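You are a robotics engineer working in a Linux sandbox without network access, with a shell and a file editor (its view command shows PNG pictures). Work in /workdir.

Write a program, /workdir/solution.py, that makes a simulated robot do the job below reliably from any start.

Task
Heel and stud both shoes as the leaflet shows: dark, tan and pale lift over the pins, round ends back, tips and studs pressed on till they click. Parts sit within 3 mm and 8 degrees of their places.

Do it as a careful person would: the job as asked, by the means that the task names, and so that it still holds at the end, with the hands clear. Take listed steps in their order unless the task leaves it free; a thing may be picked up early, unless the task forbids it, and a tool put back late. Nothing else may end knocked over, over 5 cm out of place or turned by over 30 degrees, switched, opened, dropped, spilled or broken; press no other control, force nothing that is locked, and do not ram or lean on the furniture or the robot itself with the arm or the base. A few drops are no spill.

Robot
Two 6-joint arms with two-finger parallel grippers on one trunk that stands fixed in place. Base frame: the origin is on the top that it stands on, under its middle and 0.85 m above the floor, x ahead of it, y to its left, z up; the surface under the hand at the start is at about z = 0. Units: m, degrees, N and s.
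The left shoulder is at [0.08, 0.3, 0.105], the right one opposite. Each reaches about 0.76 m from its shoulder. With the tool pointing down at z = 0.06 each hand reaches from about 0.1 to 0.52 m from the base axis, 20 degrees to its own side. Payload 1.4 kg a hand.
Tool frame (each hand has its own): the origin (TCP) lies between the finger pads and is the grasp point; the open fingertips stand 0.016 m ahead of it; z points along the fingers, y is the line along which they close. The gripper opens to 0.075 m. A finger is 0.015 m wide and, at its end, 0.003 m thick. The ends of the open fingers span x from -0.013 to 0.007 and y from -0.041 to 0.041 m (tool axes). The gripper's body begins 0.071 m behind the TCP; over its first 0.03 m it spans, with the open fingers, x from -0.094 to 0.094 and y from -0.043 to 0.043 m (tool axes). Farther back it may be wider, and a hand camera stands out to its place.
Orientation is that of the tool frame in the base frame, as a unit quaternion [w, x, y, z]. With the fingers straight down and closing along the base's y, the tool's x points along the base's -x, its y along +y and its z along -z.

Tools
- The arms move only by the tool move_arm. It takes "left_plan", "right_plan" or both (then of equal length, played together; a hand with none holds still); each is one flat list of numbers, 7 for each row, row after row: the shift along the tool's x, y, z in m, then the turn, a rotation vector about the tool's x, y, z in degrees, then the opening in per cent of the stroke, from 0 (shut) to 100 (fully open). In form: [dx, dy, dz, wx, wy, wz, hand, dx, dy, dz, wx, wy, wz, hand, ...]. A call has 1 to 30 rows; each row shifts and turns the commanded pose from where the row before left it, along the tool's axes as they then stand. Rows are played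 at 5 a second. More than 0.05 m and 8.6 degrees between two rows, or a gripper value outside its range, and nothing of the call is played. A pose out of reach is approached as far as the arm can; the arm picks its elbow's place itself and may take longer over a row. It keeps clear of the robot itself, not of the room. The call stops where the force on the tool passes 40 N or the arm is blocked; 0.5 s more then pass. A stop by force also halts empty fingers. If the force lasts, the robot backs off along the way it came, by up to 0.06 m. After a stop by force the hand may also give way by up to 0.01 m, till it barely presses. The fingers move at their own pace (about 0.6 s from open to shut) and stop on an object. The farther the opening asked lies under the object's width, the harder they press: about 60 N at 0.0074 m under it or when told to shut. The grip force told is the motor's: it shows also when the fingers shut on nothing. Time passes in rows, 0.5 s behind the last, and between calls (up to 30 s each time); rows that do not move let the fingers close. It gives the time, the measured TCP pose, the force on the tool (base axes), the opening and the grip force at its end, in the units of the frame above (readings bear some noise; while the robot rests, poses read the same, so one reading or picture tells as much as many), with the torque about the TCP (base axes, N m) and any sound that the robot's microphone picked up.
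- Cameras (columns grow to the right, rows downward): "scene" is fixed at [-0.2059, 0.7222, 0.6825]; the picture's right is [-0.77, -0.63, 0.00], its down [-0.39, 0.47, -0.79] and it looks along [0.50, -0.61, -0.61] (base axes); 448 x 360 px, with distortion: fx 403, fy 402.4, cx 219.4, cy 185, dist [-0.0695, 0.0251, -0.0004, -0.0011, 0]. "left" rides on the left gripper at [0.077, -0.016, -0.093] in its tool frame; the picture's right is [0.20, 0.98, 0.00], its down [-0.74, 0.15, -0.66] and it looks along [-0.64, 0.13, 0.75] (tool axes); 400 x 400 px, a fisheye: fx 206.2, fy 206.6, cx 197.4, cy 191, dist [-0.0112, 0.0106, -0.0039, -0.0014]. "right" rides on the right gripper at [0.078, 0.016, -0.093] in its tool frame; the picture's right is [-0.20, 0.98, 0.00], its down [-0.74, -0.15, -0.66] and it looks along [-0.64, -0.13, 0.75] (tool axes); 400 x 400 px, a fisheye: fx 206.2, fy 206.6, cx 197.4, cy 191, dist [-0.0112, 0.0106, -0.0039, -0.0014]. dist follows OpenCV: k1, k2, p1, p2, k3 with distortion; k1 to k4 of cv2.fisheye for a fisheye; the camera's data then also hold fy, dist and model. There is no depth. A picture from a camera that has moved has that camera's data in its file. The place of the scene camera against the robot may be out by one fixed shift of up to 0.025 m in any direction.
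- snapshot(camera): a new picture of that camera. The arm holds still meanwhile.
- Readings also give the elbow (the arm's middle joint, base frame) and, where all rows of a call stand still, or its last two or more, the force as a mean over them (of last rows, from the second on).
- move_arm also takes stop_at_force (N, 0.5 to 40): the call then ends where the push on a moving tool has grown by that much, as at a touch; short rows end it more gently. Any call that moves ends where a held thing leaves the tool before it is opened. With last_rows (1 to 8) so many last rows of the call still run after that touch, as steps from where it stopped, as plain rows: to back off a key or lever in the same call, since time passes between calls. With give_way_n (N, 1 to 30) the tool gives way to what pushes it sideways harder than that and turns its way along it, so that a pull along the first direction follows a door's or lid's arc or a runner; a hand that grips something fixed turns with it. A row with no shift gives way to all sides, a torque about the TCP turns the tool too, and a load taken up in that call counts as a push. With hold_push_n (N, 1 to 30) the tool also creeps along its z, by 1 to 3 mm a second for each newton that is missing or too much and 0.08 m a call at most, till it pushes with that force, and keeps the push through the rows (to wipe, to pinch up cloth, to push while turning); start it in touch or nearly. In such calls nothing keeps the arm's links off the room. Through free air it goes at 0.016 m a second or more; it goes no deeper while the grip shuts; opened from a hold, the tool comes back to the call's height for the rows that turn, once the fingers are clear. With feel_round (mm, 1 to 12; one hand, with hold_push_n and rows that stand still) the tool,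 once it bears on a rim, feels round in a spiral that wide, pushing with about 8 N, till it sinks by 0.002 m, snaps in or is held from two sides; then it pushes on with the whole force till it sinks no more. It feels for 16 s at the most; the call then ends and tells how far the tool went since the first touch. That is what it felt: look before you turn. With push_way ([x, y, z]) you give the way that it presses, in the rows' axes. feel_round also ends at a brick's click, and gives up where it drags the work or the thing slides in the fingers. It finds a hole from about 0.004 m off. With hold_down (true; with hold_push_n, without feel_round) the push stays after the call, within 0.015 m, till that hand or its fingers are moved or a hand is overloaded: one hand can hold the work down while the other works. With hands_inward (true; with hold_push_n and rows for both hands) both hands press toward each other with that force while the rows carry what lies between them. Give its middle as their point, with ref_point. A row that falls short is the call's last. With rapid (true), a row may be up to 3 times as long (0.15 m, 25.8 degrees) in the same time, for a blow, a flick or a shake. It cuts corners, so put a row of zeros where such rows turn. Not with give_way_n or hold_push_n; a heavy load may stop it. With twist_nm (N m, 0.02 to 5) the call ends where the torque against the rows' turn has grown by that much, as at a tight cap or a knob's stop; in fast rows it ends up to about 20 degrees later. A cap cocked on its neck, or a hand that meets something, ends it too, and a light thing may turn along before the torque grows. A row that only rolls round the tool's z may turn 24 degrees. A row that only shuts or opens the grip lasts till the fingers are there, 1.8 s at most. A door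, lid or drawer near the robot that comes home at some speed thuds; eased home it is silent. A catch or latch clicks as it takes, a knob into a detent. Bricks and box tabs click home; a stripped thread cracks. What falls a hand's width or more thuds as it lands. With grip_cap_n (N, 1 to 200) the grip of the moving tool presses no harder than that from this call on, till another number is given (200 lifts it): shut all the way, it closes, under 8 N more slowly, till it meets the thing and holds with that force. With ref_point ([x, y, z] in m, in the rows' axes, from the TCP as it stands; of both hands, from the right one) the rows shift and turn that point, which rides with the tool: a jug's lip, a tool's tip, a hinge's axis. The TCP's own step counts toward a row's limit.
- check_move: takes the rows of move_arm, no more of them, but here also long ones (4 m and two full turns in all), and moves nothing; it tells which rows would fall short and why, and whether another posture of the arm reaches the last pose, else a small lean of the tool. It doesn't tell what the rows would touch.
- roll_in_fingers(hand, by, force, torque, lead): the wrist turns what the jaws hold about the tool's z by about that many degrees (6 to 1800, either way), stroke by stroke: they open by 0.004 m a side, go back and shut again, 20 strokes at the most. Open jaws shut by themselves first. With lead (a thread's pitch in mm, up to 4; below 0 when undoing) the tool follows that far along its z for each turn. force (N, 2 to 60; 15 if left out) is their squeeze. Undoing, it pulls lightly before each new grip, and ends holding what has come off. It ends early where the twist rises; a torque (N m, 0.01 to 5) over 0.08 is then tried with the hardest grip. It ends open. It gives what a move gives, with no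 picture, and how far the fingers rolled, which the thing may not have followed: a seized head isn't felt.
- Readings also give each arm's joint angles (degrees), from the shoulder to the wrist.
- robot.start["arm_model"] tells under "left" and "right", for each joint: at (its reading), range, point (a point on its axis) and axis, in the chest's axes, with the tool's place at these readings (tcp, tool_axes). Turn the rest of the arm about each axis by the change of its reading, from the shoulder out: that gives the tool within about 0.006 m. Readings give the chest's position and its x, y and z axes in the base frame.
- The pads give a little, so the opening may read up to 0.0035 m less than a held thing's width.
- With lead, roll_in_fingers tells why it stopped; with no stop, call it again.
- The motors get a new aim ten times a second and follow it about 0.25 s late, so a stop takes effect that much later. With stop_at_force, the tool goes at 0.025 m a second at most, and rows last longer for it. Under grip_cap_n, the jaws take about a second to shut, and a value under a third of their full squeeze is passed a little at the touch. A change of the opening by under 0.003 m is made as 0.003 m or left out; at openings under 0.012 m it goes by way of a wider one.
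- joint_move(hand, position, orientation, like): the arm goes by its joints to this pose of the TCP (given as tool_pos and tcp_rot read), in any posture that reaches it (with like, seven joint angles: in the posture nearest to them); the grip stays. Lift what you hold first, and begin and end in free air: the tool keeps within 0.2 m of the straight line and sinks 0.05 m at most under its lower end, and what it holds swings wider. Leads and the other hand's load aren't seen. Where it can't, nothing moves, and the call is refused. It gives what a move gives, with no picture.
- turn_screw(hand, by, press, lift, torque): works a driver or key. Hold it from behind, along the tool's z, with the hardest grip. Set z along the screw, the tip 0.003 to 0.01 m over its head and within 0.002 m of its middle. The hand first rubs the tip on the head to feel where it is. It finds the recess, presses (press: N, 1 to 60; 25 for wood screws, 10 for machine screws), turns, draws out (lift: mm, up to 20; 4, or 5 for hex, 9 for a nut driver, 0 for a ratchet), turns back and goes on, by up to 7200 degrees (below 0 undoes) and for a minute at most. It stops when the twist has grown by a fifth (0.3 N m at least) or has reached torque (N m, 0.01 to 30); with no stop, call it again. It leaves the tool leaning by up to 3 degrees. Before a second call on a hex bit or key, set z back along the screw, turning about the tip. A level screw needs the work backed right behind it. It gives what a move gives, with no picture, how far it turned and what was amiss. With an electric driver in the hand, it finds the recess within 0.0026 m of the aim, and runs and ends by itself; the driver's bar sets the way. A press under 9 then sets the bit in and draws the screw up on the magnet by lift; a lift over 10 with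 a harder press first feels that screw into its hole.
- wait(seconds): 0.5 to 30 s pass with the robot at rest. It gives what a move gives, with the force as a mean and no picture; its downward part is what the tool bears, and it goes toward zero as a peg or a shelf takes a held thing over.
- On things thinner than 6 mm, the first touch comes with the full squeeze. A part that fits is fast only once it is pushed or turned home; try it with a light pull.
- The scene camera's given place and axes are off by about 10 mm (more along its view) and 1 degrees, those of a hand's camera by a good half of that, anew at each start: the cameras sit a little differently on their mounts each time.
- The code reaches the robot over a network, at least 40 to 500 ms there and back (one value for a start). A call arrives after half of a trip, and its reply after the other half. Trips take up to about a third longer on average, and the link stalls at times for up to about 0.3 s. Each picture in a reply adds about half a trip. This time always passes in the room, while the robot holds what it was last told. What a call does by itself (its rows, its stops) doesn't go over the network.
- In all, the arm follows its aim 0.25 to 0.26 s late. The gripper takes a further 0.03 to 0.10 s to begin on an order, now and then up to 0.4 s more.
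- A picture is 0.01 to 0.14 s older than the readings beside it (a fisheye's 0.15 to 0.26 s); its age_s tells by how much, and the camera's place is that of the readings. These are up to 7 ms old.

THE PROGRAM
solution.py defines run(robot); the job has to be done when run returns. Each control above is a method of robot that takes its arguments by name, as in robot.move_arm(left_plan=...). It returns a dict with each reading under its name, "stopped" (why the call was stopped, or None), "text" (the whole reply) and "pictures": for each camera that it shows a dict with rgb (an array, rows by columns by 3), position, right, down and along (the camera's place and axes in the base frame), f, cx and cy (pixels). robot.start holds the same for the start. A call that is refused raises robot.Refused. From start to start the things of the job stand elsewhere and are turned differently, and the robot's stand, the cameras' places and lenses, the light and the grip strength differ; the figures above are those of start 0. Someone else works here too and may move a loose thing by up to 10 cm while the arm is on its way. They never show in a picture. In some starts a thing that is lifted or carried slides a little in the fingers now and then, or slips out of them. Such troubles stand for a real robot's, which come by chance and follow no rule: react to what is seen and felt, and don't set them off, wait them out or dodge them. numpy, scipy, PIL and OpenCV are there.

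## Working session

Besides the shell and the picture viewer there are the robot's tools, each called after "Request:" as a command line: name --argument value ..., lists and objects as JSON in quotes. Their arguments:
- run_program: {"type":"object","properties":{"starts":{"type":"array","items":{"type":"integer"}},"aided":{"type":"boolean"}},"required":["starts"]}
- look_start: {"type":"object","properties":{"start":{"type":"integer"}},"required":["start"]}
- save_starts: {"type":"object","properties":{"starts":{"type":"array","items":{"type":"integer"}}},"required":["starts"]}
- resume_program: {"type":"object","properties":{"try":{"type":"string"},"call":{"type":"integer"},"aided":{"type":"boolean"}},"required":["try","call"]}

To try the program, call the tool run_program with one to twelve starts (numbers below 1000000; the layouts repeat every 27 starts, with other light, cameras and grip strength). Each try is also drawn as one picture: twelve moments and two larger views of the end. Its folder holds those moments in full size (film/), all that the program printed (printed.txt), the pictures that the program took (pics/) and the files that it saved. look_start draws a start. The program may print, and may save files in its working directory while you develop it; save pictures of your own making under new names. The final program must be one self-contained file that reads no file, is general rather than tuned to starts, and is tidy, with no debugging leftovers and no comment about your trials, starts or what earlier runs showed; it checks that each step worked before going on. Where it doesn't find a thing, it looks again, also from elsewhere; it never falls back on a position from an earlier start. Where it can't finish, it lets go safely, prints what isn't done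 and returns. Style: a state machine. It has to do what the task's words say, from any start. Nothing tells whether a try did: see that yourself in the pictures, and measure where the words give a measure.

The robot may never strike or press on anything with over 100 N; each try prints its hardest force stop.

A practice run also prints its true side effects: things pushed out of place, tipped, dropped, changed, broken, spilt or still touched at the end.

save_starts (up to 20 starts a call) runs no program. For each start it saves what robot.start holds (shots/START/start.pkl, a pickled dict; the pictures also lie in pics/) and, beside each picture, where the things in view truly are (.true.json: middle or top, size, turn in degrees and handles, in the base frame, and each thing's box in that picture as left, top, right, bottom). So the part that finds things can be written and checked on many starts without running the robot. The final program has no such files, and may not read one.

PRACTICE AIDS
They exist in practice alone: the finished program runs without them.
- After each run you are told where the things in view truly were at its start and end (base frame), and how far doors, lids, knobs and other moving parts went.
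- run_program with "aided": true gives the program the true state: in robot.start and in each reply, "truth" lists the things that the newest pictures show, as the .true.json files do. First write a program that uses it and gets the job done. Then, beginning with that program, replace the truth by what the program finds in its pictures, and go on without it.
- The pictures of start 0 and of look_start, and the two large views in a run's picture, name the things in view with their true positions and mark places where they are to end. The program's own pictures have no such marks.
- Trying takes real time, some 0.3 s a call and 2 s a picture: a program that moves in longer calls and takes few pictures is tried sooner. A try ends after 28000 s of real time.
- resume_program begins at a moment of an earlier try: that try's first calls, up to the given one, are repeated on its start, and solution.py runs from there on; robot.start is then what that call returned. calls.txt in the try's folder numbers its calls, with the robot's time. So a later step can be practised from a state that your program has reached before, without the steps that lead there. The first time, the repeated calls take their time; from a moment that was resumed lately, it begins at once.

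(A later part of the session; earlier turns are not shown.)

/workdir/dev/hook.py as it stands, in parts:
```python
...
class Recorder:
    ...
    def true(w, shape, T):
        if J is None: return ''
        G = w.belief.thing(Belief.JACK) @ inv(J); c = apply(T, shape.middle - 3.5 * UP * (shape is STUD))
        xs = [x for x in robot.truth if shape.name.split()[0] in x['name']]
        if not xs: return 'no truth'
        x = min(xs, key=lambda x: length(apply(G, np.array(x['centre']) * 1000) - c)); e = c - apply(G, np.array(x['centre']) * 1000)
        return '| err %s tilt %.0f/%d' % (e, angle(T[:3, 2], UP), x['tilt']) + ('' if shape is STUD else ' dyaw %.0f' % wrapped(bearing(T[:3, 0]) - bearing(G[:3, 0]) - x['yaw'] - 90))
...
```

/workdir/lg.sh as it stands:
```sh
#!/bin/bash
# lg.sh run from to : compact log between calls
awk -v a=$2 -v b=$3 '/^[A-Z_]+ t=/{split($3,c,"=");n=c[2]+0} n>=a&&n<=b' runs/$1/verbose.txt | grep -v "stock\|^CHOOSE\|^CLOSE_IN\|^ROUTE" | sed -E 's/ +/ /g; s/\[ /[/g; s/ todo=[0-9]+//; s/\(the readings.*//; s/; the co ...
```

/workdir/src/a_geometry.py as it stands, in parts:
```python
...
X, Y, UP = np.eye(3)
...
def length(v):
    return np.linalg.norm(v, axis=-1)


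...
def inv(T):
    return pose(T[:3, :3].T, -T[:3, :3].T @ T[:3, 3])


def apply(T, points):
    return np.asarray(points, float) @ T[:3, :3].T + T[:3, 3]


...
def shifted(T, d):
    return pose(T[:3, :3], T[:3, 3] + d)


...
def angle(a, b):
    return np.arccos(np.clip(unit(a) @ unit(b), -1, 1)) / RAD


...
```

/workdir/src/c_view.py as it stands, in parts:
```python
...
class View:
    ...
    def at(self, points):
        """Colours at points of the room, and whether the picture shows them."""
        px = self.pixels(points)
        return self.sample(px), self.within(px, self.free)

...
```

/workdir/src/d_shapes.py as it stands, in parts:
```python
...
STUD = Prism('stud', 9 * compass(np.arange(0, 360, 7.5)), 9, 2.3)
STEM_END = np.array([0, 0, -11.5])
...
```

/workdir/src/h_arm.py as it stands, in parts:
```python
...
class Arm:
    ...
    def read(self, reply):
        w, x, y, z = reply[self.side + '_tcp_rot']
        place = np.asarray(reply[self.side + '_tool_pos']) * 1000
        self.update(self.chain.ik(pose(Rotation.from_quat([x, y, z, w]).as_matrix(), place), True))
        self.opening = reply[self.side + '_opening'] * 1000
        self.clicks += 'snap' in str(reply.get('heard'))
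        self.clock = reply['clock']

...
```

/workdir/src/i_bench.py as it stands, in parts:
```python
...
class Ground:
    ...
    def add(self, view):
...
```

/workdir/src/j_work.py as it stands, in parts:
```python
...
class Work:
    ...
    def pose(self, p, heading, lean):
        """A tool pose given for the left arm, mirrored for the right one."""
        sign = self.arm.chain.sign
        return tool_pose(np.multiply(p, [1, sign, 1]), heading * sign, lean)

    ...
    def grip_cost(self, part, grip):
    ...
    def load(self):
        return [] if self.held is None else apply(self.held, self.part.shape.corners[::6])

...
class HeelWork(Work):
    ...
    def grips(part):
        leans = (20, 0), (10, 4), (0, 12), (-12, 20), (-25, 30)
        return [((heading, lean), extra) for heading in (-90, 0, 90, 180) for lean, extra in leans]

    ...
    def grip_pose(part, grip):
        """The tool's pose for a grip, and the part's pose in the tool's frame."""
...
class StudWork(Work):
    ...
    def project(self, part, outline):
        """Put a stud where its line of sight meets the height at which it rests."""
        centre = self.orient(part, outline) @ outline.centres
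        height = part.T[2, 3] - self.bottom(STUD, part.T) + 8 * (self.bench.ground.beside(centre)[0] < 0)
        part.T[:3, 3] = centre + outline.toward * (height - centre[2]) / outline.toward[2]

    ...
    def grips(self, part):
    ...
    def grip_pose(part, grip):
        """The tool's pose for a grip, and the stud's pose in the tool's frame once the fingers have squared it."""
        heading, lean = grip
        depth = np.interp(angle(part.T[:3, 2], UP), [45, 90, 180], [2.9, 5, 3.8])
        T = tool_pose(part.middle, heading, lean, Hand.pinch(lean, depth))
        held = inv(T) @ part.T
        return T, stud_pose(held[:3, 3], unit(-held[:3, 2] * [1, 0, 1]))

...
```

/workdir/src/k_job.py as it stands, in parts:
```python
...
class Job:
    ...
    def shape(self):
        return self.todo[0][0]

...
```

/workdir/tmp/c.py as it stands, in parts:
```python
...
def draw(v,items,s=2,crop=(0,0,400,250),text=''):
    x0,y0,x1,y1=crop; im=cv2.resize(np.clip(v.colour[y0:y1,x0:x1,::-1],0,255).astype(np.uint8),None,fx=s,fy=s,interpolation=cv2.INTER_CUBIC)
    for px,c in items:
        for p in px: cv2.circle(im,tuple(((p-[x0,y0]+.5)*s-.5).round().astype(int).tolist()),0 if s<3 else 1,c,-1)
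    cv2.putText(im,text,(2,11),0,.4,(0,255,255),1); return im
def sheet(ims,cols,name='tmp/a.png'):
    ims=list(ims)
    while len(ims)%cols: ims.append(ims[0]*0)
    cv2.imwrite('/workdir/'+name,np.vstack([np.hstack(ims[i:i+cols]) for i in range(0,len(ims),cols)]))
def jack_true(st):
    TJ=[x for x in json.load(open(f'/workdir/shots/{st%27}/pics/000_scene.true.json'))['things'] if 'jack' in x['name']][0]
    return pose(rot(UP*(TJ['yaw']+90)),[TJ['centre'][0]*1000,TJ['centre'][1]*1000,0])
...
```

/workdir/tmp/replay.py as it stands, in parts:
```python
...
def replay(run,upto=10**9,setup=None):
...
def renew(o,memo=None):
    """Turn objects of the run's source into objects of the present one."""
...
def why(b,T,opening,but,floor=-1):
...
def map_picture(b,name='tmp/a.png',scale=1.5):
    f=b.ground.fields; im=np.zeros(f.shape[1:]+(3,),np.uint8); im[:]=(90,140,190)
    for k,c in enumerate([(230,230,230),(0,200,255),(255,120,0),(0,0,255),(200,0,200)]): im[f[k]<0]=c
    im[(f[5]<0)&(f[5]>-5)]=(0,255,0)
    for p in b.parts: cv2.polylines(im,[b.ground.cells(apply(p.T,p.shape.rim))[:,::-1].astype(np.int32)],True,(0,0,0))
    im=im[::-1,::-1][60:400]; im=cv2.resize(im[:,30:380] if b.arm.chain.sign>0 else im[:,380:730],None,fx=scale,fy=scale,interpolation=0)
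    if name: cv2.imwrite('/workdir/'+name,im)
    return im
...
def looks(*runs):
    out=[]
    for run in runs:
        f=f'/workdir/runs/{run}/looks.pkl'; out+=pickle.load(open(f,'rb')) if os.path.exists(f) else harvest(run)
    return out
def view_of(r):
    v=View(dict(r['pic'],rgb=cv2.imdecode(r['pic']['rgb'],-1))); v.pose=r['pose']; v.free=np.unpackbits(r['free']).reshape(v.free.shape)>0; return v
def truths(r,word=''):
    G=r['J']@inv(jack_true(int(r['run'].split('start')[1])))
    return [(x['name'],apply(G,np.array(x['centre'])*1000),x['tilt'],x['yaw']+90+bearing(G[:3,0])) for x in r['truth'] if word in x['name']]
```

```bash
cd /workdir && cat tmp/replay.py; cat tmp/c.py
```

```text
# job=replay(run,call): replays a recorded run with the run's own source; NS holds that source's names; setup(NS) may patch it
exec(open('/workdir/tmp/c.py').read())
import os
class End(BaseException): pass
def unstrip(r):
    r=dict(r)
    if r.get('pictures'): r['pictures']={k:dict(p,rgb=cv2.imdecode(p['rgb'],-1)) for k,p in r['pictures'].items()}
    return r
class Replay:
    class Refused(Exception): pass
    def __init__(s,run,upto): s.log=pickle.load(open(run+'/log.pkl','rb')); s.start=unstrip(s.log[0][2]); s.n=0; s.upto=upto; s.truth=s.start.get('truth') or []; s.clock=0
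    def __getattr__(s,name):
        def call(**kw):
            if s.n+1>min(s.upto,len(s.log)-1): raise End()
            s.n+=1
            if s.log[s.n][0]!=name: print('diverged at',s.n,name,s.log[s.n][0]); raise End()
            r=s.log[s.n][2]
            if isinstance(r,str): raise s.Refused(r)
            s.truth=r.get('truth') or s.truth
            return unstrip(r)
        return call
def replay(run,upto=10**9,setup=None):
    global NS
    run=run if '/' in run else '/workdir/runs/'+run
    src=open(run+'/solution.py').read(); NS={'__name__':'old'}
    exec(compile(src.split('# ======== practice hook')[0],'old.py','exec'),NS)
    if 'def SETUP' in src: exec(src[src.index('def SETUP'):],NS)
    if setup: setup(NS)
    job=NS['JOB']=NS['Job'](Replay(run,upto))
    try: NS.get('SETUP',id)(job); job.run()
    except End: pass
    except Exception as e: print('crash',repr(e))
    return job
def renew(o,memo=None):
    """Turn objects of the run's source into objects of the present one."""
    memo={} if memo is None else memo
    if id(o) in memo: return memo[id(o)]
    for k in 'DARK TAN PALE TIP STUD'.split():
        if o is NS[k]: return globals()[k]
    if isinstance(o,(list,tuple)): return type(o)(renew(x,memo) for x in o)
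    if type(o).__module__=='old':
        n=memo[id(o)]=object.__new__(globals()[type(o).__name__]); n.__dict__.update({k:renew(v,memo) for k,v in o.__dict__.items()}); return n
    return o
def why(b,T,opening,but,floor=-1):
    q=b.arm.belief.joints(T)
    if q is None: return print('  unreachable')
    g=b.gaps(q,opening,but,floor=floor); c,r=Hand.balls(opening,b.arm.chain.sign); print('  q',q,'cost %.0f'%b.cost(T,opening,but,floor))
    for k in np.argsort(g)[:3]:
        if g[k]>0: break
        if k<len(c):
            p=apply(T,c[k:k+1]); print('  ball',c[k],'at',p[0],'gap %.1f'%g[k],'things %.1f'%b.distance(p,but)[0],'beside',b.ground.beside(p)[:,0])
        else: print('  extra',k-len(c),g[k])
def map_picture(b,name='tmp/a.png',scale=1.5):
    f=b.ground.fields; im=np.zeros(f.shape[1:]+(3,),np.uint8); im[:]=(90,140,190)
    for k,c in enumerate([(230,230,230),(0,200,255),(255,120,0),(0,0,255),(200,0,200)]): im[f[k]<0]=c
    im[(f[5]<0)&(f[5]>-5)]=(0,255,0)
    for p in b.parts: cv2.polylines(im,[b.ground.cells(apply(p.T,p.shape.rim))[:,::-1].astype(np.int32)],True,(0,0,0))
    im=im[::-1,::-1][60:400]; im=cv2.resize(im[:,30:380] if b.arm.chain.sign>0 else im[:,380:730],None,fx=scale,fy=scale,interpolation=0)
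    if name: cv2.imwrite('/workdir/'+name,im)
    return im
def harvest(run):
    """Records of every look: picture call, final pose, state, held part and truth in the arm's frame."""
    recs=[]
    def setup(N):
        look=N['Arm'].look
        def close():
            if recs and 'pose' not in recs[-1]:
                r=recs[-1]; job=N['JOB']; w=job.work; v=r.pop('view'); J=w.belief.thing(Belief.JACK)
                r.update(pose=v.pose,free=np.packbits(v.free),mount=w.belief.mount(),J=J,held=w.held,tool=w.arm.tool,shape=w.part and w.part.shape.name,T=w.part and w.part.T,todo=len(job.todo),side=w.arm.side,opening=w.arm.opening)
        def new(s,*a):
            close(); v=look(s,*a); f=sys._getframe(1); names=[]
            while f: names.append(f.f_code.co_name); f=f.f_back
            recs.append(dict(run=run,n=s.robot.n,view=v,by=names[0],state=names[names.index('run')-1],truth=s.robot.truth,pic=s.robot.log[s.robot.n][2]['pictures'][s.side])); return v
        N['Arm'].look=new
        play=N['Arm'].play
        N['Arm'].play=lambda s,*a,**k:(close(),play(s,*a,**k))[1]
    replay(run,setup=setup); recs=[r for r in recs if 'pose' in r]
    pickle.dump(recs,open(f'/workdir/runs/{run}/looks.pkl','wb')); return recs
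def looks(*runs):
    out=[]
    for run in runs:
        f=f'/workdir/runs/{run}/looks.pkl'; out+=pickle.load(open(f,'rb')) if os.path.exists(f) else harvest(run)
    return out
def view_of(r):
    v=View(dict(r['pic'],rgb=cv2.imdecode(r['pic']['rgb'],-1))); v.pose=r['pose']; v.free=np.unpackbits(r['free']).reshape(v.free.shape)>0; return v
def truths(r,word=''):
    G=r['J']@inv(jack_true(int(r['run'].split('start')[1])))
    return [(x['name'],apply(G,np.array(x['centre'])*1000),x['tilt'],x['yaw']+90+bearing(G[:3,0])) for x in r['truth'] if word in x['name']]
import sys,pickle,json,glob,time
for f in sorted(glob.glob('/workdir/src/*.py')): exec(compile(open(f).read(),f,'exec'))
np.set_printoptions(precision=2,suppress=True,linewidth=190)
def pics(run): return [e for e in pickle.load(open(run+'/log.pkl','rb')) if e['kind']=='pic']
def draw(v,items,s=2,crop=(0,0,400,250),text=''):
    x0,y0,x1,y1=crop; im=cv2.resize(np.clip(v.colour[y0:y1,x0:x1,::-1],0,255).astype(np.uint8),None,fx=s,fy=s,interpolation=cv2.INTER_CUBIC)
    for px,c in items:
        for p in px: cv2.circle(im,tuple(((p-[x0,y0]+.5)*s-.5).round().astype(int).tolist()),0 if s<3 else 1,c,-1)
    cv2.putText(im,text,(2,11),0,.4,(0,255,255),1); return im
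def sheet(ims,cols,name='tmp/a.png'):
    ims=list(ims)
    while len(ims)%cols: ims.append(ims[0]*0)
    cv2.imwrite('/workdir/'+name,np.vstack([np.hstack(ims[i:i+cols]) for i in range(0,len(ims),cols)]))
def jack_true(st):
    TJ=[x for x in json.load(open(f'/workdir/shots/{st%27}/pics/000_scene.true.json'))['things'] if 'jack' in x['name']][0]
    return pose(rot(UP*(TJ['yaw']+90)),[TJ['centre'][0]*1000,TJ['centre'][1]*1000,0])
def view_of(e):
    v=View(e['pic']); v.pose=e['pose']; ch=Chain(e['side']); M=ch.camera@moved(pose(),e['x'][Belief.MOUNT])
    for f in Hand.fingers(e['opening']): v.free&=~v.cover(apply(inv(M),f),2)
    return v
```

```bash
cd /workdir && cat > tmp/hv.py <<'E'
# hv.py run n n n ... : crops round the fingertips with the believed stud and true stud marked
import sys
args=sys.argv[1:]
exec(open('/workdir/tmp/replay.py').read())
R={r['n']:r for r in looks(args[0])}
ims=[]
for n in map(int,args[1:]):
    r=R[n]; v=view_of(r); c=v.project(apply(inv(r['mount']),np.array([[0,0,14.]])))[0].round().astype(int)
    it=[]
    T=r['tool']@r['held'] if r['held'] is not None else r['T']
    if T is not None and r['shape']=='stud': it.append((v.project(apply(inv(v.pose),apply(T,np.vstack([STUD.corners[::2],STEM_END])))),(0,255,0)))
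    tr=truths(r,'stud'); 
    if tr: it.append((v.project(apply(inv(v.pose),np.array([t[1] for t in tr]))),(0,0,255)))
    ims.append(draw(v,it,4,(c[0]-35,c[1]-35,c[0]+35,c[1]+35),'%d %s'%(n,r['state'])))
sheet(ims,min(len(ims),4))
E
python3 tmp/hv.py 022_start4 324 327 332 338 422 425 428 434
```

```text
Not confirmed: stud on the left shoe
Not done: stud on the left shoe, stud on the right shoe, stud on the right shoe, stud on the right shoe, stud on the right shoe
```

View /workdir/tmp/a.png

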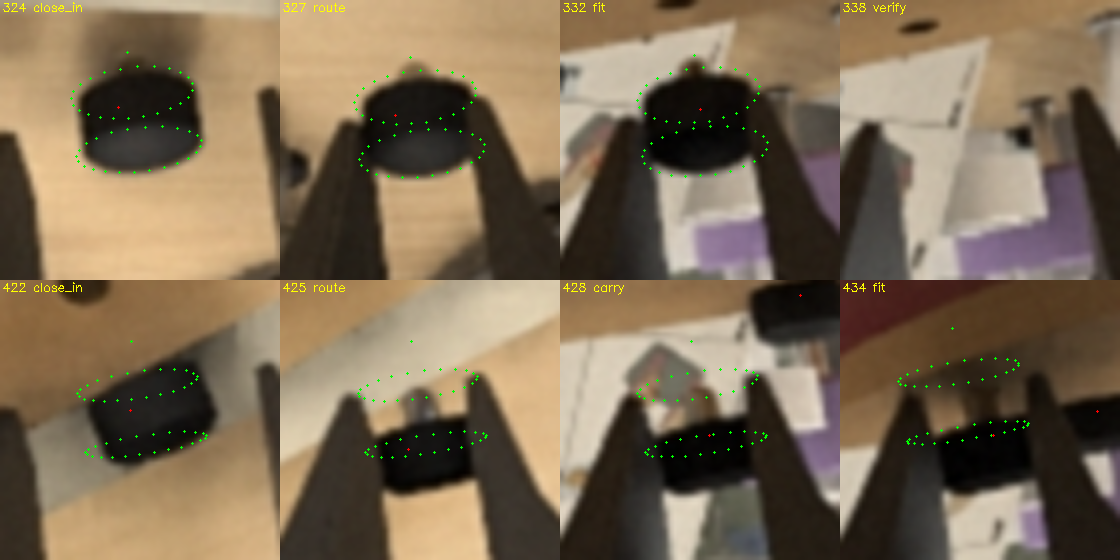

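```bash
cd /workdir && sed -n 40,100p src/d_shapes.py; sed -n 62,100p src/b_chain.py
```

```text
class Prism:
    """A part with upright sides.  Its origin is at half height, between its holes if it has any."""
    HOLE_NOISE, BEVEL = 0.25, 0.33

    def __init__(self, name, outline, height, spacing, bores=()):
        self.name, self.height = name, height
        rim, self.tangents = along_line(np.vstack([outline, outline[:1]]), spacing)
        self.normals = np.cross(self.tangents, UP)
        self.rim = rim - self.BEVEL * self.normals
        self.low, self.high = outline.min(0), outline.max(0)
        self.middle = (self.low + self.high) / 2
        self.radius = length(outline - self.middle).max()
        self.corners = np.vstack([outline + UP * height / 2, outline - UP * height / 2])
        self.bores = [np.array([x, 0, height / 2]) + 2.75 * CIRCLE for x in bores]

    def edges(self, eye):
        facing = ((eye - self.rim) * self.normals).sum(1) > 0
        points, tangents = [], []
        for side in (1, -1):
            seen = facing != (side * eye[2] > self.height / 2)
            points.append(self.rim[seen] + side * UP * (self.height / 2 - self.BEVEL))
            tangents.append(self.tangents[seen])
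        if abs(unit(eye)[2]) < 0.85:
            for ends in (np.argmin, np.argmax):
                sideways = (self.corners @ unit(np.cross(UP, eye))) / length(self.corners - eye)
                points.append(self.corners[ends(sideways)] * [1, 1, 0] + np.outer([-0.2, 0.2], UP * self.height))
                tangents.append([UP, UP])
        points = np.vstack(points)
        return points, np.vstack(tangents), points - self.middle

    def holes(self, eye):
        return self.bores if unit(eye)[2] > 0.3 else []

    def contrast(self, inner, outer, far_inner, far_outer):
        if self in (TAN, PALE):
            step = outer - inner
            return np.abs(step.mean(-1)) + 1.5 * length(step - step.mean(-1, keepdims=True))
        return 0.75 * (tint(outer) - tint(inner)) * np.clip(4 - 5 * tint(far_inner) / (tint(far_outer) + 1), 0, 1)


def heel_shape(name, radius, height, bores=(-11.5, 11.5)):
    """Round at the back, flat toward +x."""
    arc = compass(np.linspace(90, 270, 25)) * radius
    return Prism(name, np.vstack([arc, [[28, -radius, 0], [28, radius, 0]]]) - 0.2 * X, height, 4.0, bores)


HEELS = DARK, TAN, PALE, TIP = (heel_shape('dark lift', 28.85, 10), heel_shape('tan lift', 27, 10),
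                                heel_shape('pale lift', 25, 10), heel_shape('tip', 23, 8.5, ()))
STUD = Prism('stud', 9 * compass(np.arange(0, 360, 7.5)), 9, 2.3)
STEM_END = np.array([0, 0, -11.5])


class Jack:
    """The two shoes on their jack, toes toward +x, origin on the table, with what is already fitted."""
    HOLE_NOISE = 0.15
    SPAN, SOLE, SEAT, PINS, PIN_TOP = 99.85, 135.15, 105.0, -87.0, 140.0
    HOLES = np.array([[x, side * y, 135.15] for side in (1, -1) for x, y in ((67, 18), (25, 21))])
    SEAM = np.array([
        [-117.6, 0, 97.5], [-116, 6.5, 97.5], [-113.1, 12.3, 97.5], [-109.4, 17.4, 97.3], [-104.7, 21.5, 97.3],
        [-99.6, 25, 97.4], [-93.7, 27.1, 97.5], [-87.4, 28.6, 97.5], [-80, 28.9, 97.5], [-72, 29, 97.5],
        [-64, 28.2, 97.5], [-55, 27.4, 97.4], [-48.1, 27.3, 101.2], [-40.1, 27, 106.2], [-24, 29.4, 115.6],
        return np.cross(axes, apply(T, at) - points) @ force / 1000

    def weight(self, q):
        """Joint torques (N m) of the arm's own weight."""
        T, points, axes = self.links(q)
        centres = np.vstack([points[2:5], apply(T, [-44, 0, -110])])
        rise = np.cross(axes[:, None], centres[None] - points[:, None])[..., 2]
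        return -0.00981 * (rise * self.CARRIES) @ self.MASSES


class Hand:
    """The gripper's form in the tool frame."""
    STROKE, TIP = 75.0, 15.7
    CORNERS = np.array([[7, 0, TIP], [-3.3, 0, TIP]])
    EDGE = np.array([[-38.3, 0, -29.3], [-29.6, 0, -17.3], [-21.5, 0, -5.3], [-12.3, 0, 6.7], [-3.3, 0, 15.7],
                     [7, 1.1, 15.7], [7, 3.3, 6.7], [7, 4.9, -3.3], [7, 6.7, -13.3], [7, 10.7, -23.3],
                     [7, 14.8, -33.3], [7, 19, -43.3]])
    ROOT = np.array([[7, 27, -60], [7, 0, -60], [-35, 27, -60], [-35, 13, -32], [-15, 6, -8], [-70, 0, -52],
                     [-70, 27, -60]])
    BODY = np.array([[x, y, z] for x in (8, -46, -98) for y in (-43, 0, 43) for z in (-62, -100)], float)

    @classmethod
    def fingers(cls, opening):
        finger = np.vstack([cls.EDGE, cls.ROOT]) + Y * opening / 2
        return np.array([finger, finger * [1, -1, 1]])

    @classmethod
    def balls(cls, opening, sign):
        """Centres and radii of balls that outline the hand with its camera and the room it wants."""
        centres = np.vstack([*cls.fingers(opening), cls.BODY, [[45, -8 * sign, -105], [85, -18 * sign, -103]]])
        return centres, np.clip(4.5 - 0.12 * centres[:, 2], 2.5, 10) + np.r_[np.zeros(len(centres) - 2), 10, 16]

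    @classmethod
    def pinch(cls, lean, depth):
        """The tool point that takes a part's middle when the lower finger corner is `depth` under it."""
        x = np.interp(lean, [-30, 0, 20, 35, 45], [-2, 1, 1.5, 4.4, 5])
        corner = ((cls.CORNERS[:, 0] - x) * np.sin(lean * RAD)).max()
        return np.array([x, 0, cls.TIP - (depth - corner) / np.cos(lean * RAD)])
```

```bash
cd /workdir && ./lg.sh 022_start6 377 460 170 | head -80
```

```text
ADVANCE t=560 call=377
REACH t=560 call=377
 plan stud [311.1 -408.5 4.5] ['235:48/-30', '244:60/-30', '261:72/-30']
 locate True o34 #381 [312.8 -407.9 4.8] off [-3.1 -0.8 54. ] | err [5.7 2.1 0.3] tilt 180/180
 locate True o34 #383 [313. -407.8 4.8] off [-1.8 -1. 33. ] | err [6.1 2.2 0.3] tilt 180/180
 settle 4.8 -> 4.5 board 32
 locate True o36 #385 [313.3 -407.8 4.5] off [-1.8 -1.2 31.5] | err [6.3 2.3 0. ] tilt 180/180
 locate True o36 #387 [313.3 -407.7 4.5] off [-2. -1.2 31.4] | err [6.4 2.3 0. ] tilt 180/180
 locate True o36 #389 [313.3 -407.9 4.6] off [-2.1 -1.3 31.5] | err [6.3 2.2 0.1] tilt 180/180
GRASP t=581 call=389
 STOPPED move_arm stopped in row 1 (right hand): the force on the tool passed its limit at 43 N 
RECOVER t=583 call=390
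LOSE t=596 call=393
SURVEY t=599 call=395
REACH t=618 call=407
 plan stud [311.1 -407.5 4.5] ['165:72/-30', '171:60/-30', '209:48/-30']
 locate True o33 #411 [312.4 -406.8 4.8] off [-1.7 -0.2 55.1] | err [5.4 3.3 0.3] tilt 180/180
 locate True o31 #413 [312.5 -407.5 5.6] off [-1.3 0.6 16.8] | err [5.5 2.5 1.1] tilt 180/180
 settle 5.6 -> 4.6 board 32
 locate True o34 #415 [313. -407.8 4.6] off [-1.2 0.6 15.5] | err [6.1 2.1 0.1] tilt 180/180
 locate True o30 #417 [313.1 -407.7 4.6] off [-1. 1.2 15.6] | err [6.2 2.2 0.1] tilt 180/180
 locate True o31 #419 [313.1 -407.7 4.6] off [-1.3 0.9 15.4] | err [6.3 2.3 0.1] tilt 180/180
GRASP t=636 call=419
REACH t=641 call=422
 plan stud [313.1 -407.7 4.6] ['208:60/-30', '223:48/-30', '249:72/-30']
 locate True o34 #426 [312.9 -407.6 4.8] off [-0. 1.3 53.9] | err [6. 2.3 0.3] tilt 180/180
 locate True o34 #428 [313. -407.5 5.1] off [-0.3 -0.8 31. ] | err [6.2 2.4 0.6] tilt 180/180
 settle 5.1 -> 4.5 board 32
 locate True o36 #430 [313.2 -407.6 4.5] off [-0.5 -1. 28.9] | err [6.3 2.4 0.1] tilt 180/180
 locate True o32 #432 [313.2 -407.6 4.6] off [-0.6 -1. 28.9] | err [6.4 2.4 0.1] tilt 180/180
 locate True o35 #434 [313.3 -407.6 4.6] off [-0.6 -1.1 28.6] | err [6.4 2.3 0.1] tilt 180/180
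GRASP t=659 call=434
REACH t=663 call=437
 plan stud [313.3 -407.6 4.6] ['233:60/-30', '242:48/-30', '268:72/-30']
 locate True o31 #441 [312.6 -407.8 4.8] off [0.9 -1.3 57.7] | err [5.8 2.2 0.3] tilt 180/180
 locate True o31 #443 [312.6 -408.1 5.2] off [-2. 0. 19.5] | err [5.8 1.8 0.7] tilt 180/180
 settle 5.2 -> 4.5 board 32
 locate True o32 #445 [312.9 -407.7 4.5] off [-1.8 0.4 17.6] | err [6. 2.2 0. ] tilt 180/180
 locate True o32 #447 [313. -407.7 4.5] off [-1.8 0.2 17.7] | err [6.2 2.3 0. ] tilt 180/180
 locate True o32 #449 [313. -407.6 4.5] off [-1.9 0.3 17.6] | err [6.2 2.3 0. ] tilt 180/180
GRASP t=678 call=449
REACH t=683 call=452
 plan stud [508. -207.1 11.5] ['278:84/5']
 locate True o16 #456 [513.2 -209.8 11.1] off [-6.9 10.2 52.2] | err [184.2 -134.2 -129.4] tilt 0/0
RETHINK t=687 call=456
REACH t=687 call=456
 plan stud [313. -407.6 4.5] ['258:60/-30', '261:48/-30', '287:72/-30']
 locate True o33 #460 [312.3 -407.2 4.8] off [-0.2 -1.4 55.3] | err [5.6 2.6 0.3] tilt 180/180
 locate True o34 #462 [312.4 -407.2 5.2] off [-1.6 1.1 19. ] | err [5.8 2.6 0.7] tilt 180/180
 settle 5.2 -> 4.5 board 32
 locate True o31 #464 [312.8 -407.2 4.6] off [-1.5 1. 17.3] | err [6.1 2.6 0.1] tilt 180/180
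 locate True o29 #466 [312.9 -407.3 4.6] off [-1.6 0.7 17.1] | err [6.2 2.5 0.1] tilt 180/180
 locate True o31 #468 [313. -407.3 4.6] off [-1.7 1. 17. ] | err [6.3 2.5 0.1] tilt 180/180
```

```bash
cd /workdir && cat > tmp/t.py <<'E'
exec(open('/workdir/tmp/replay.py').read())
job=renew(replay('022_start6',377)); w=job.work; b=w.bench
m=map_picture(b,None,1.2)
R={r['n']:r for r in looks('022_start6')}
ims=[cv2.resize(cv2.imdecode(R[n]['pic']['rgb'],-1)[...,::-1],(m.shape[0],)*2) for n in (381,385)]
cv2.imwrite('/workdir/tmp/a.png',np.hstack([m]+ims))
print([(p.middle,p.plain) for p in b.parts])
part=min(b.parts,key=lambda p:length(p.middle-[313,-408,5]))
op=sorted((w.grip_cost(part,g)[0],g) for g,e in w.grips(part))
for lean in (-30,-15,5,20,35):
    c,g=[o for o in op if o[1][1]==lean][0]; print(c,g); T,h=w.grip_pose(part,g); why(b,T,35,part,6); why(b,shifted(T,50*UP),35,part)
E
python3 tmp/t.py
```

```text
Not done: stud on the right shoe
[(array([ 311.12, -408.48,    4.53]), np.True_), (array([ 513.88, -307.48,    9.  ]), np.True_), (array([ 483.88, -584.49,    9.35]), np.False_), (array([ 579.51, -216.64,    9.35]), np.False_), (array([ 285.39, -247.05,   17.97]), np.False_)]
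158.355398790299 (48, -30)
  q [ -2.33  26.4  108.81  62.32 115.32 -46.53] cost 158
  ball [  7.  -20.8   6.7] at [ 323.16 -426.2    13.67] gap -11.9 things 172.1 beside [ 50.    56.    -6.32  14.   549.22  10.  ]
  ball [  7.  -22.4  -3.3] at [ 327.69 -423.56   22.33] gap -10.9 things 170.6 beside [ 48.    54.    -6.    16.12 545.62  12.  ]
  ball [  7.  -18.6  15.7] at [ 318.51 -428.07    5.88] gap -10.9 things 173.4 beside [ 52.    58.14  -6.    12.17 553.77   8.  ]
  q [ -2.24  21.7  103.04  72.81 115.28 -46.44] cost 1
  ball [  85.   18. -103.] at [ 285.83 -409.68  197.67] gap 0.0 things 211.5 beside [ 34.    36.06  21.26  45.34 553.97  26.  ]
503.16156538280393 (36, -15)
  q [ -9.81  19.22 110.99  57.42 103.49 -45.18] cost 243
  ball [  7.  -22.4  -3.3] at [ 321.74 -428.46   21.74] gap -14.9 things 174.1 beside [ 52.    58.    -7.21  12.   551.92   8.  ]
  ball [  7.  -20.8   6.7] at [ 318.71 -428.69   12.09] gap -11.9 things 173.8 beside [ 52.    58.14  -6.    12.17 553.77   8.  ]
  ball [  7.  -18.6  15.7] at [ 315.53 -428.27    3.39] gap -10.6 things 173.3 beside [ 52.    58.31  -5.66  12.65 554.71   8.  ]
  q [ -9.7   15.4  103.87  68.37 103.47 -45.06] cost 260
  ball [  85.   18. -103.] at [ 257.92 -424.89  188.23] gap -15.8 things 192.9 beside [ 48.    48.37  40.79  64.03 580.79  12.17]
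  ball [  7.  -44.5 -60. ] at [ 346.6  -437.71  126.51] gap -8.0 things 216.8 beside [ 62.    68.   -20.1    2.   550.36  -4.  ]
  ball [  8. -43. -62.] at [ 345.36 -436.76  128.7 ] gap -8.0 things 216.7 beside [ 60.    66.   -18.11   4.   548.55  -2.  ]
566.043421105832 (84, 5)
  q [ -17.31    2.2   126.     49.52   87.87 -101.82] cost 75
  ball [  7.  -24.2 -13.3] at [ 334.35 -419.06   29.62] gap -8.1 things 168.2 beside [ 44.    50.    -2.    21.54 539.34  16.  ]
  ball [  7.  -22.4  -3.3] at [ 332.65 -418.01   19.65] gap -6.9 things 166.4 beside [ 42.    48.     2.    22.8  538.46  18.  ]
  ball [  7.  -28.2 -23.3] at [ 338.23 -420.35   39.58] gap -3.8 things 171.5 beside [ 44.    50.    -2.    21.54 537.56  16.  ]
  q [ -17.14   -1.35  117.54   61.5    87.87 -101.65] cost 491
  ball [  85.   18. -103.] at [ 283.44 -499.7   162.18] gap -21.8 things 251.7 beside [124.   124.4   14.    36.   633.33 -36.  ]
  ball [  45.    8. -105.] at [ 297.53 -461.29  167.65] gap -21.4 things 242.8 beside [ 86.    89.29  -2.    22.   593.18 -28.  ]
  ball [   8.  -43. -100.] at [ 352.15 -429.53  165.9 ] gap -4.0 things 233.2 beside [ 54.    60.13 -12.     8.25 540.59   6.  ]
2149.32286569852 (228, 20)
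  q [-19.83   6.73 120.54  57.51 111.54 113.08] cost 531
  ball [-46.  43. -62.] at [ 330.53 -451.2    91.87] gap -22.0 things 208.3 beside [ 76.    82.   -32.31 -12.   569.84 -18.  ]
  ball [-35.   44.5 -60. ] at [ 338.1  -445.03   86.23] gap -16.0 things 204.9 beside [ 70.    76.   -28.    -6.   560.99 -12.  ]
  extra 2 -16.0
  q [-19.66   3.43 112.18  69.21 111.51 113.26] cost 1618
  ball [ -98.   43. -100.] at [ 306.53 -477.85  195.36] gap -39.6 things 262.9 beside [102.   106.9  -10.    14.   603.74 -44.  ]
  ball [ -98.    0. -100.] at [ 274.57 -449.08  195.36] gap -26.0 things 221.0 beside [ 74.    74.    24.    46.   594.43 -16.  ]
  ball [-46.  43. -62.] at [ 330.53 -451.2   141.87] gap -22.0 things 231.6 beside [ 76.    82.   -32.31 -12.   569.84 -18.  ]
742.9716396824149 (288, 35)
  q [-11.72  -8.92 139.19  26.94 122.76  54.34] cost 335
  ball [-98.   0. -62.] at [ 323.77 -447.41  124.6 ] gap -18.0 things 219.2 beside [ 72.    78.   -26.68  -6.   568.86 -14.  ]
  ball [-98.  43. -62.] at [ 364.67 -434.13  124.6 ] gap -8.0 things 212.8 beside [ 58.    65.97 -18.44   4.   539.41   4.  ]
  ball [-21.5 -17.5  -5.3] at [ 297.82 -424.15   34.27] gap -6.7 things 167.3 beside [ 48.    53.67   2.83  27.2  559.89  12.  ]
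  q [-11.56 -13.13 130.32  40.09 122.81  54.52] cost 408
  ball [-98.   0. -62.] at [ 323.77 -447.41  174.6 ] gap -19.8 things 246.2 beside [ 72.    78.   -26.68  -6.   568.86 -14.  ]
  ball [-98. -43. -62.] at [ 282.88 -460.7   174.6 ] gap -19.1 things 231.1 beside [ 84.    84.38  16.    38.   599.1  -26.  ]
  ball [ -98.  -43. -100.] at [ 276.14 -439.97  205.73] gap -16.0 things 219.7 beside [ 64.    64.03  22.    44.   584.81  -6.  ]
```

View /workdir/tmp/a.png

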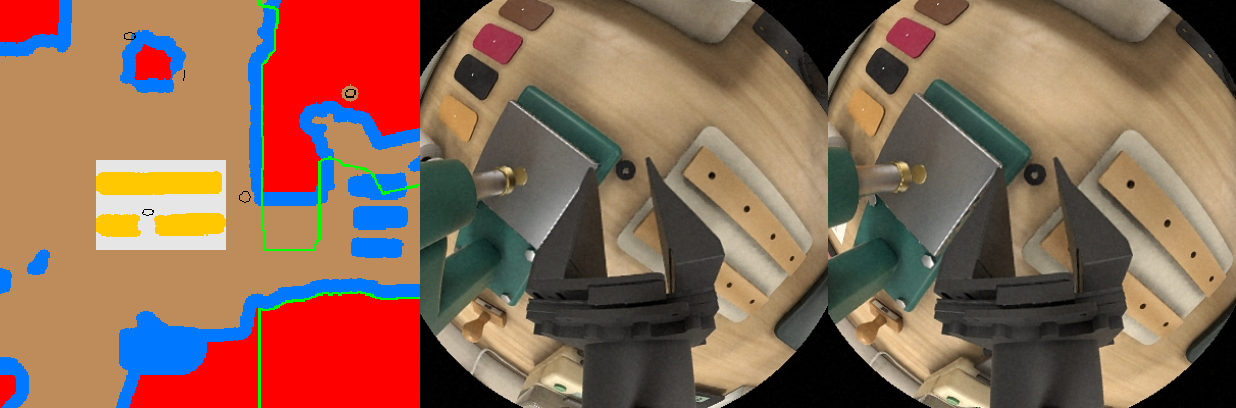

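```bash
cd /workdir && cat >> tmp/t.py <<'E'
print()
for g in ((-24,35),(0,35),(0,20),(0,5),(-24,5),(24,5),(-90,5),(-90,-15)):
    print(g); T,h=w.grip_pose(part,g); why(b,T,26,part,6)
E
sed -i 's/^for lean in (-30,-15,5,20,35):/for lean in ():/' tmp/t.py; python3 tmp/t.py | tail -n +3 | cut -c1-150
```

```text
(-24, 35)
  q [-23.47 -19.16 148.59  11.82  93.06  -0.63] cost 697
  ball [-98. -43. -62.] at [ 331.03 -464.42  124.6 ] gap -26.0 things 215.0 beside [ 88.    94.   -36.   -14.   579.84 -30.  ]
  ball [-12.3 -13.    6.7] at [ 315.1  -424.48   19.17] gap -10.0 things 168.9 beside [ 48.    54.33  -2.    16.49 551.18  12.  ]
  extra 2 -10.0
(0, 35)
  q [-30.5  -16.59 146.14  15.67  75.8  -26.85] cost 1896
  extra 2 -42.97575980781912
  ball [-98. -43. -62.] at [ 352.06 -451.48  124.6 ] gap -26.1 things 208.9 beside [ 76.    82.1  -34.   -14.   560.69 -17.89]
  ball [ -98.  -43. -100.] at [ 330.26 -451.48  155.73] gap -22.0 things 239.4 beside [ 76.    82.   -32.31 -12.   569.84 -18.  ]
(0, 20)
  q [-25.26  -5.28 133.24  30.13  84.43 -24.73] cost 1363
  extra 2 -36.0
  ball [-98. -43. -62.] at [ 378.75 -451.48  109.65] gap -28.0 things 186.0 beside [ 76.24  87.32 -36.5  -15.23 550.82 -16.  ]
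  ball [ -98.  -43. -100.] at [ 365.75 -451.48  145.36] gap -24.0 things 212.9 beside [ 76.    83.95 -36.06 -14.14 555.24 -16.  ]
(0, 5)
  q [-21.25   7.84 119.75  44.15  91.08 -21.74] cost 1101
  extra 2 -32.0
  ball [-98. -43. -62.] at [ 403.39 -451.48   87.28] gap -28.0 things 162.9 beside [ 82.46  99.3  -38.   -16.   542.01 -16.  ]
  ball [-46. -43. -62.] at [ 351.59 -451.48   82.75] gap -26.1 things 190.4 beside [ 76.    82.1  -34.   -14.   560.69 -17.89]
(-24, 5)
  q [-23.6    8.18 119.31  43.85  93.    -0.18] cost 2945
  ball [ -98.  -43. -100.] at [ 374.9  -483.95  125.14] gap -53.2 things 177.1 beside [108.02 116.93 -67.05 -45.61 582.17 -48.  ]
  ball [-98. -43. -62.] at [ 377.92 -485.29   87.28] gap -50.4 things 153.7 beside [110.16 119.82 -64.03 -42.76 582.67 -50.  ]
  extra 2 -48.0
(24, 5)
  q [-19.2    6.78 120.98  45.06  89.41 -43.64] cost 362
  extra 2 -18.0
  ball [  7.  -19.7 -13.3] at [ 311.74 -429.77   29.62] gap -12.8 things 174.0 beside [ 54.    60.83  -6.    12.81 558.35   6.  ]
  ball [  7.  -17.9  -3.3] at [ 311.81 -427.77   19.65] gap -12.1 things 171.6 beside [ 52.    58.86  -4.    14.42 556.59   8.  ]
(-90, 5)
  q [-29.13   5.41 122.3   46.19  97.49  60.24] cost 4900
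  extra 2 -69.12043952941895
  extra 1 -49.0
  extra 0 -49.0
(-90, -15)
  q [-38.69  17.02 113.2   55.77  81.4   50.06] cost 5775
  extra 0 -75.0
  extra 3 -68.6356430053711
  ball [-46.  43. -62.] at [ 354.12 -471.72   64.73] gap -46.1 things 169.6 beside [ 96.   102.18 -54.04 -33.53 578.31 -36.5 ]
```

```bash
cd /workdir && cat > tmp/t.py <<'E'
import json,glob,collections
P=collections.defaultdict(set)
for n in range(27):
    T={}
    for f in glob.glob(f'shots/{n}/pics/000_*.true.json'):
        for x in json.load(open(f))['things']:
            c=x.get('centre') or x.get('top') or [0,0,0]
            T[(x['name'],tuple(c))]=x
    for (nm,c),x in T.items():
        if not any(k in nm for k in('stud','lift','tip','jack','heel')): P[nm].add((c,x.get('yaw'),tuple(x.get('size',[]))))
    print(n,[(round(c[0]*1e3),round(c[1]*1e3),{0:'U',180:'H',90:'S'}.get(x['tilt'],x['tilt'])) for (nm,c),x in T.items() if 'sole stud' in nm and (c[1]<-.375 or c[0]<.15)], sum('sole stud' in nm for nm,c in T))
for k,v in P.items(): print(k,len(v),list(v)[:2])
E
python3 tmp/t.py | cut -c1-220
```

```text
0 [(148, -218, 'H'), (245, -403, 'U')] 7
1 [(137, -188, 'U'), (322, -394, 'U')] 7
2 [(317, -410, 161), (381, -404, 'U')] 7
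3 [] 7
4 [] 7
5 [] 6
6 [(315, -410, 'H'), (357, -405, 'U')] 7
7 [(144, -215, 'U'), (126, -155, 'U')] 7
8 [(318, -391, 'U'), (373, -398, 'U')] 5
9 [(133, -259, 'U'), (357, -380, 'U')] 6
10 [(379, -387, 'U'), (315, -409, 152)] 7
11 [] 7
12 [(290, -388, 'U'), (227, -392, 'U')] 7
13 [(231, -401, 'U')] 7
14 [(259, -405, 'U'), (350, -377, 'U')] 7
15 [(148, -262, 'U')] 7
16 [(348, -376, 'U'), (145, -246, 'U')] 7
17 [(275, -396, 'U'), (129, -156, 'U')] 7
18 [] 7
19 [] 7
20 [(307, -390, 'U')] 7
21 [(240, -408, 'U')] 7
22 [(302, -397, 'U'), (356, -382, 'U')] 7
23 [(369, -396, 'U'), (159, -408, 'U')] 7
24 [(391, -410, 'U')] 7
25 [(391, -403, 'U')] 6
26 [(236, -389, 'U'), (143, -150, 'U')] 7
shoe leaflet 1 [((0.55, 0.258, 0.133), -90.0, (0.4, 0.193, 0.265))]
label printer print button 1 [((0.54, -0.305, 0.07), None, ())]
```

```bash
cd /workdir && cat > tmp/t.py <<'E'
exec(open('/workdir/tmp/replay.py').read())
R=looks('022_start6')
C=np.array([380,-490,90.]); out=[]
for r in R:
    v=view_of(r); p=apply(inv(v.pose),C)
    if angle(p,UP)<48: out.append((r['n'],v.pose[:3,3].round(),round(angle(p,UP))))
print(len(out)); 
sel=[]
for o in out:
    if all(length(o[1]-s[1])>55 for s in sel): sel.append(o)
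print(sel)
D={r['n']:r for r in R}; ims=[]
for n,*_ in sel[:6]:
    v=view_of(D[n]); ims.append(draw(v,[],1,(0,0,400,300),str(n)))
sheet(ims,3)
E
python3 tmp/t.py
```

```text
40
[(16, array([ 155., -300.,  251.]), 19), (19, array([ 249., -224.,  239.]), 19), (22, array([ 302., -304.,  239.]), 43), (84, array([ 167., -262.,  119.]), 39), (128, array([ 138., -230.,   71.]), 42), (154, array([ 333., -408.,  205.]), 43), (165, array([ 405., -214.,  131.]), 28), (178, array([ 355., -280.,  187.]), 44), (212, array([  93., -215.,  144.]), 38), (498, array([ 155., -386.,  257.]), 11)]
```

View /workdir/tmp/a.png

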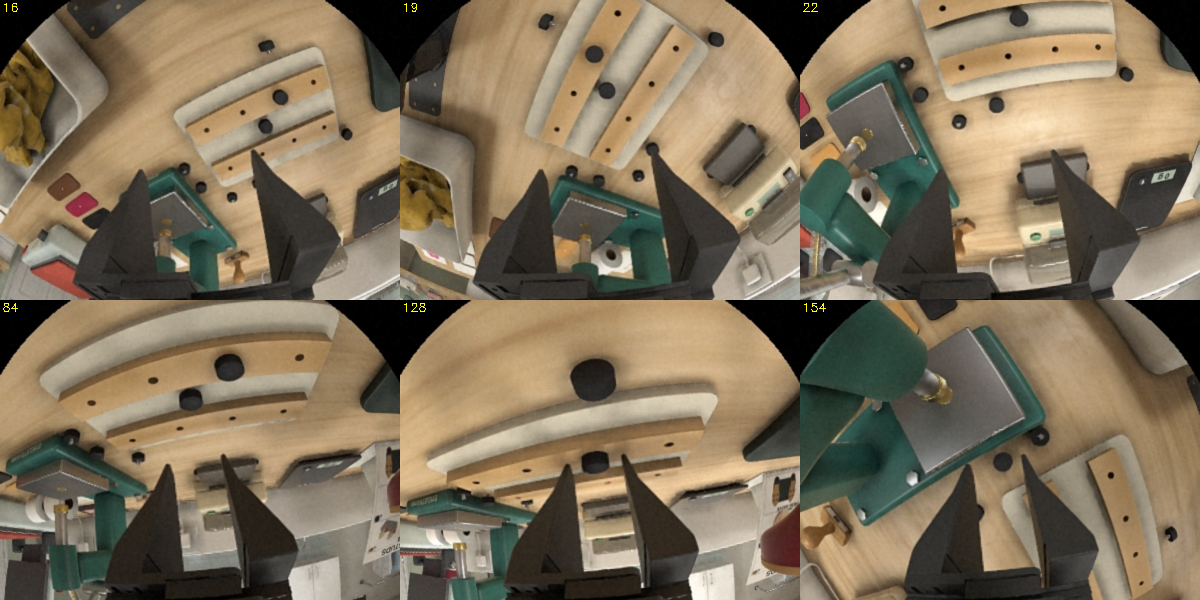

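```bash
cd /workdir && cat > tmp/t.py <<'E'
exec(open('/workdir/tmp/replay.py').read())
D={r['n']:r for r in looks('022_start6')}
def world(n):
    r=D[n]; v=view_of(r); G=r['J']@inv(jack_true(6)); v.pose=inv(G)@v.pose; return v
def grid(im,x0,y0,sx,sy):
    for a in range(0,im.shape[1],50): im[::4,a]=(0,255,255); cv2.putText(im,str(x0+sx*a),(a+1,10),0,.33,(0,255,255))
    for a in range(0,im.shape[0],50): im[a,::4]=(0,255,255); cv2.putText(im,str(y0+sy*a),(1,a+20),0,.33,(0,255,255))
    return im
ims=[]
for n in (165,178,212,19):
    v=world(n); x,z=np.meshgrid(np.arange(200,550),np.arange(400,0,-1)); P=np.dstack([x,x*0-480,z]).astype(float)
    ims.append(grid(np.ascontiguousarray(v.at(P)[0][...,::-1].clip(0,255).astype(np.uint8)),200,400,1,-1))
top=[]
for n,z in ((154,25),(16,25),(154,47),(16,47)):
    v=world(n); x,y=np.meshgrid(np.arange(200,550),np.arange(-350,-600,-1)); P=np.dstack([x,y,x*0+z]).astype(float)
    top.append(grid(np.ascontiguousarray(v.at(P)[0][...,::-1].clip(0,255).astype(np.uint8)),200,-350,1,-1))
cv2.imwrite('/workdir/tmp/a.png',np.vstack([np.hstack(ims),np.hstack(top)]))
E
python3 tmp/t.py
```

```text
(no output)
```

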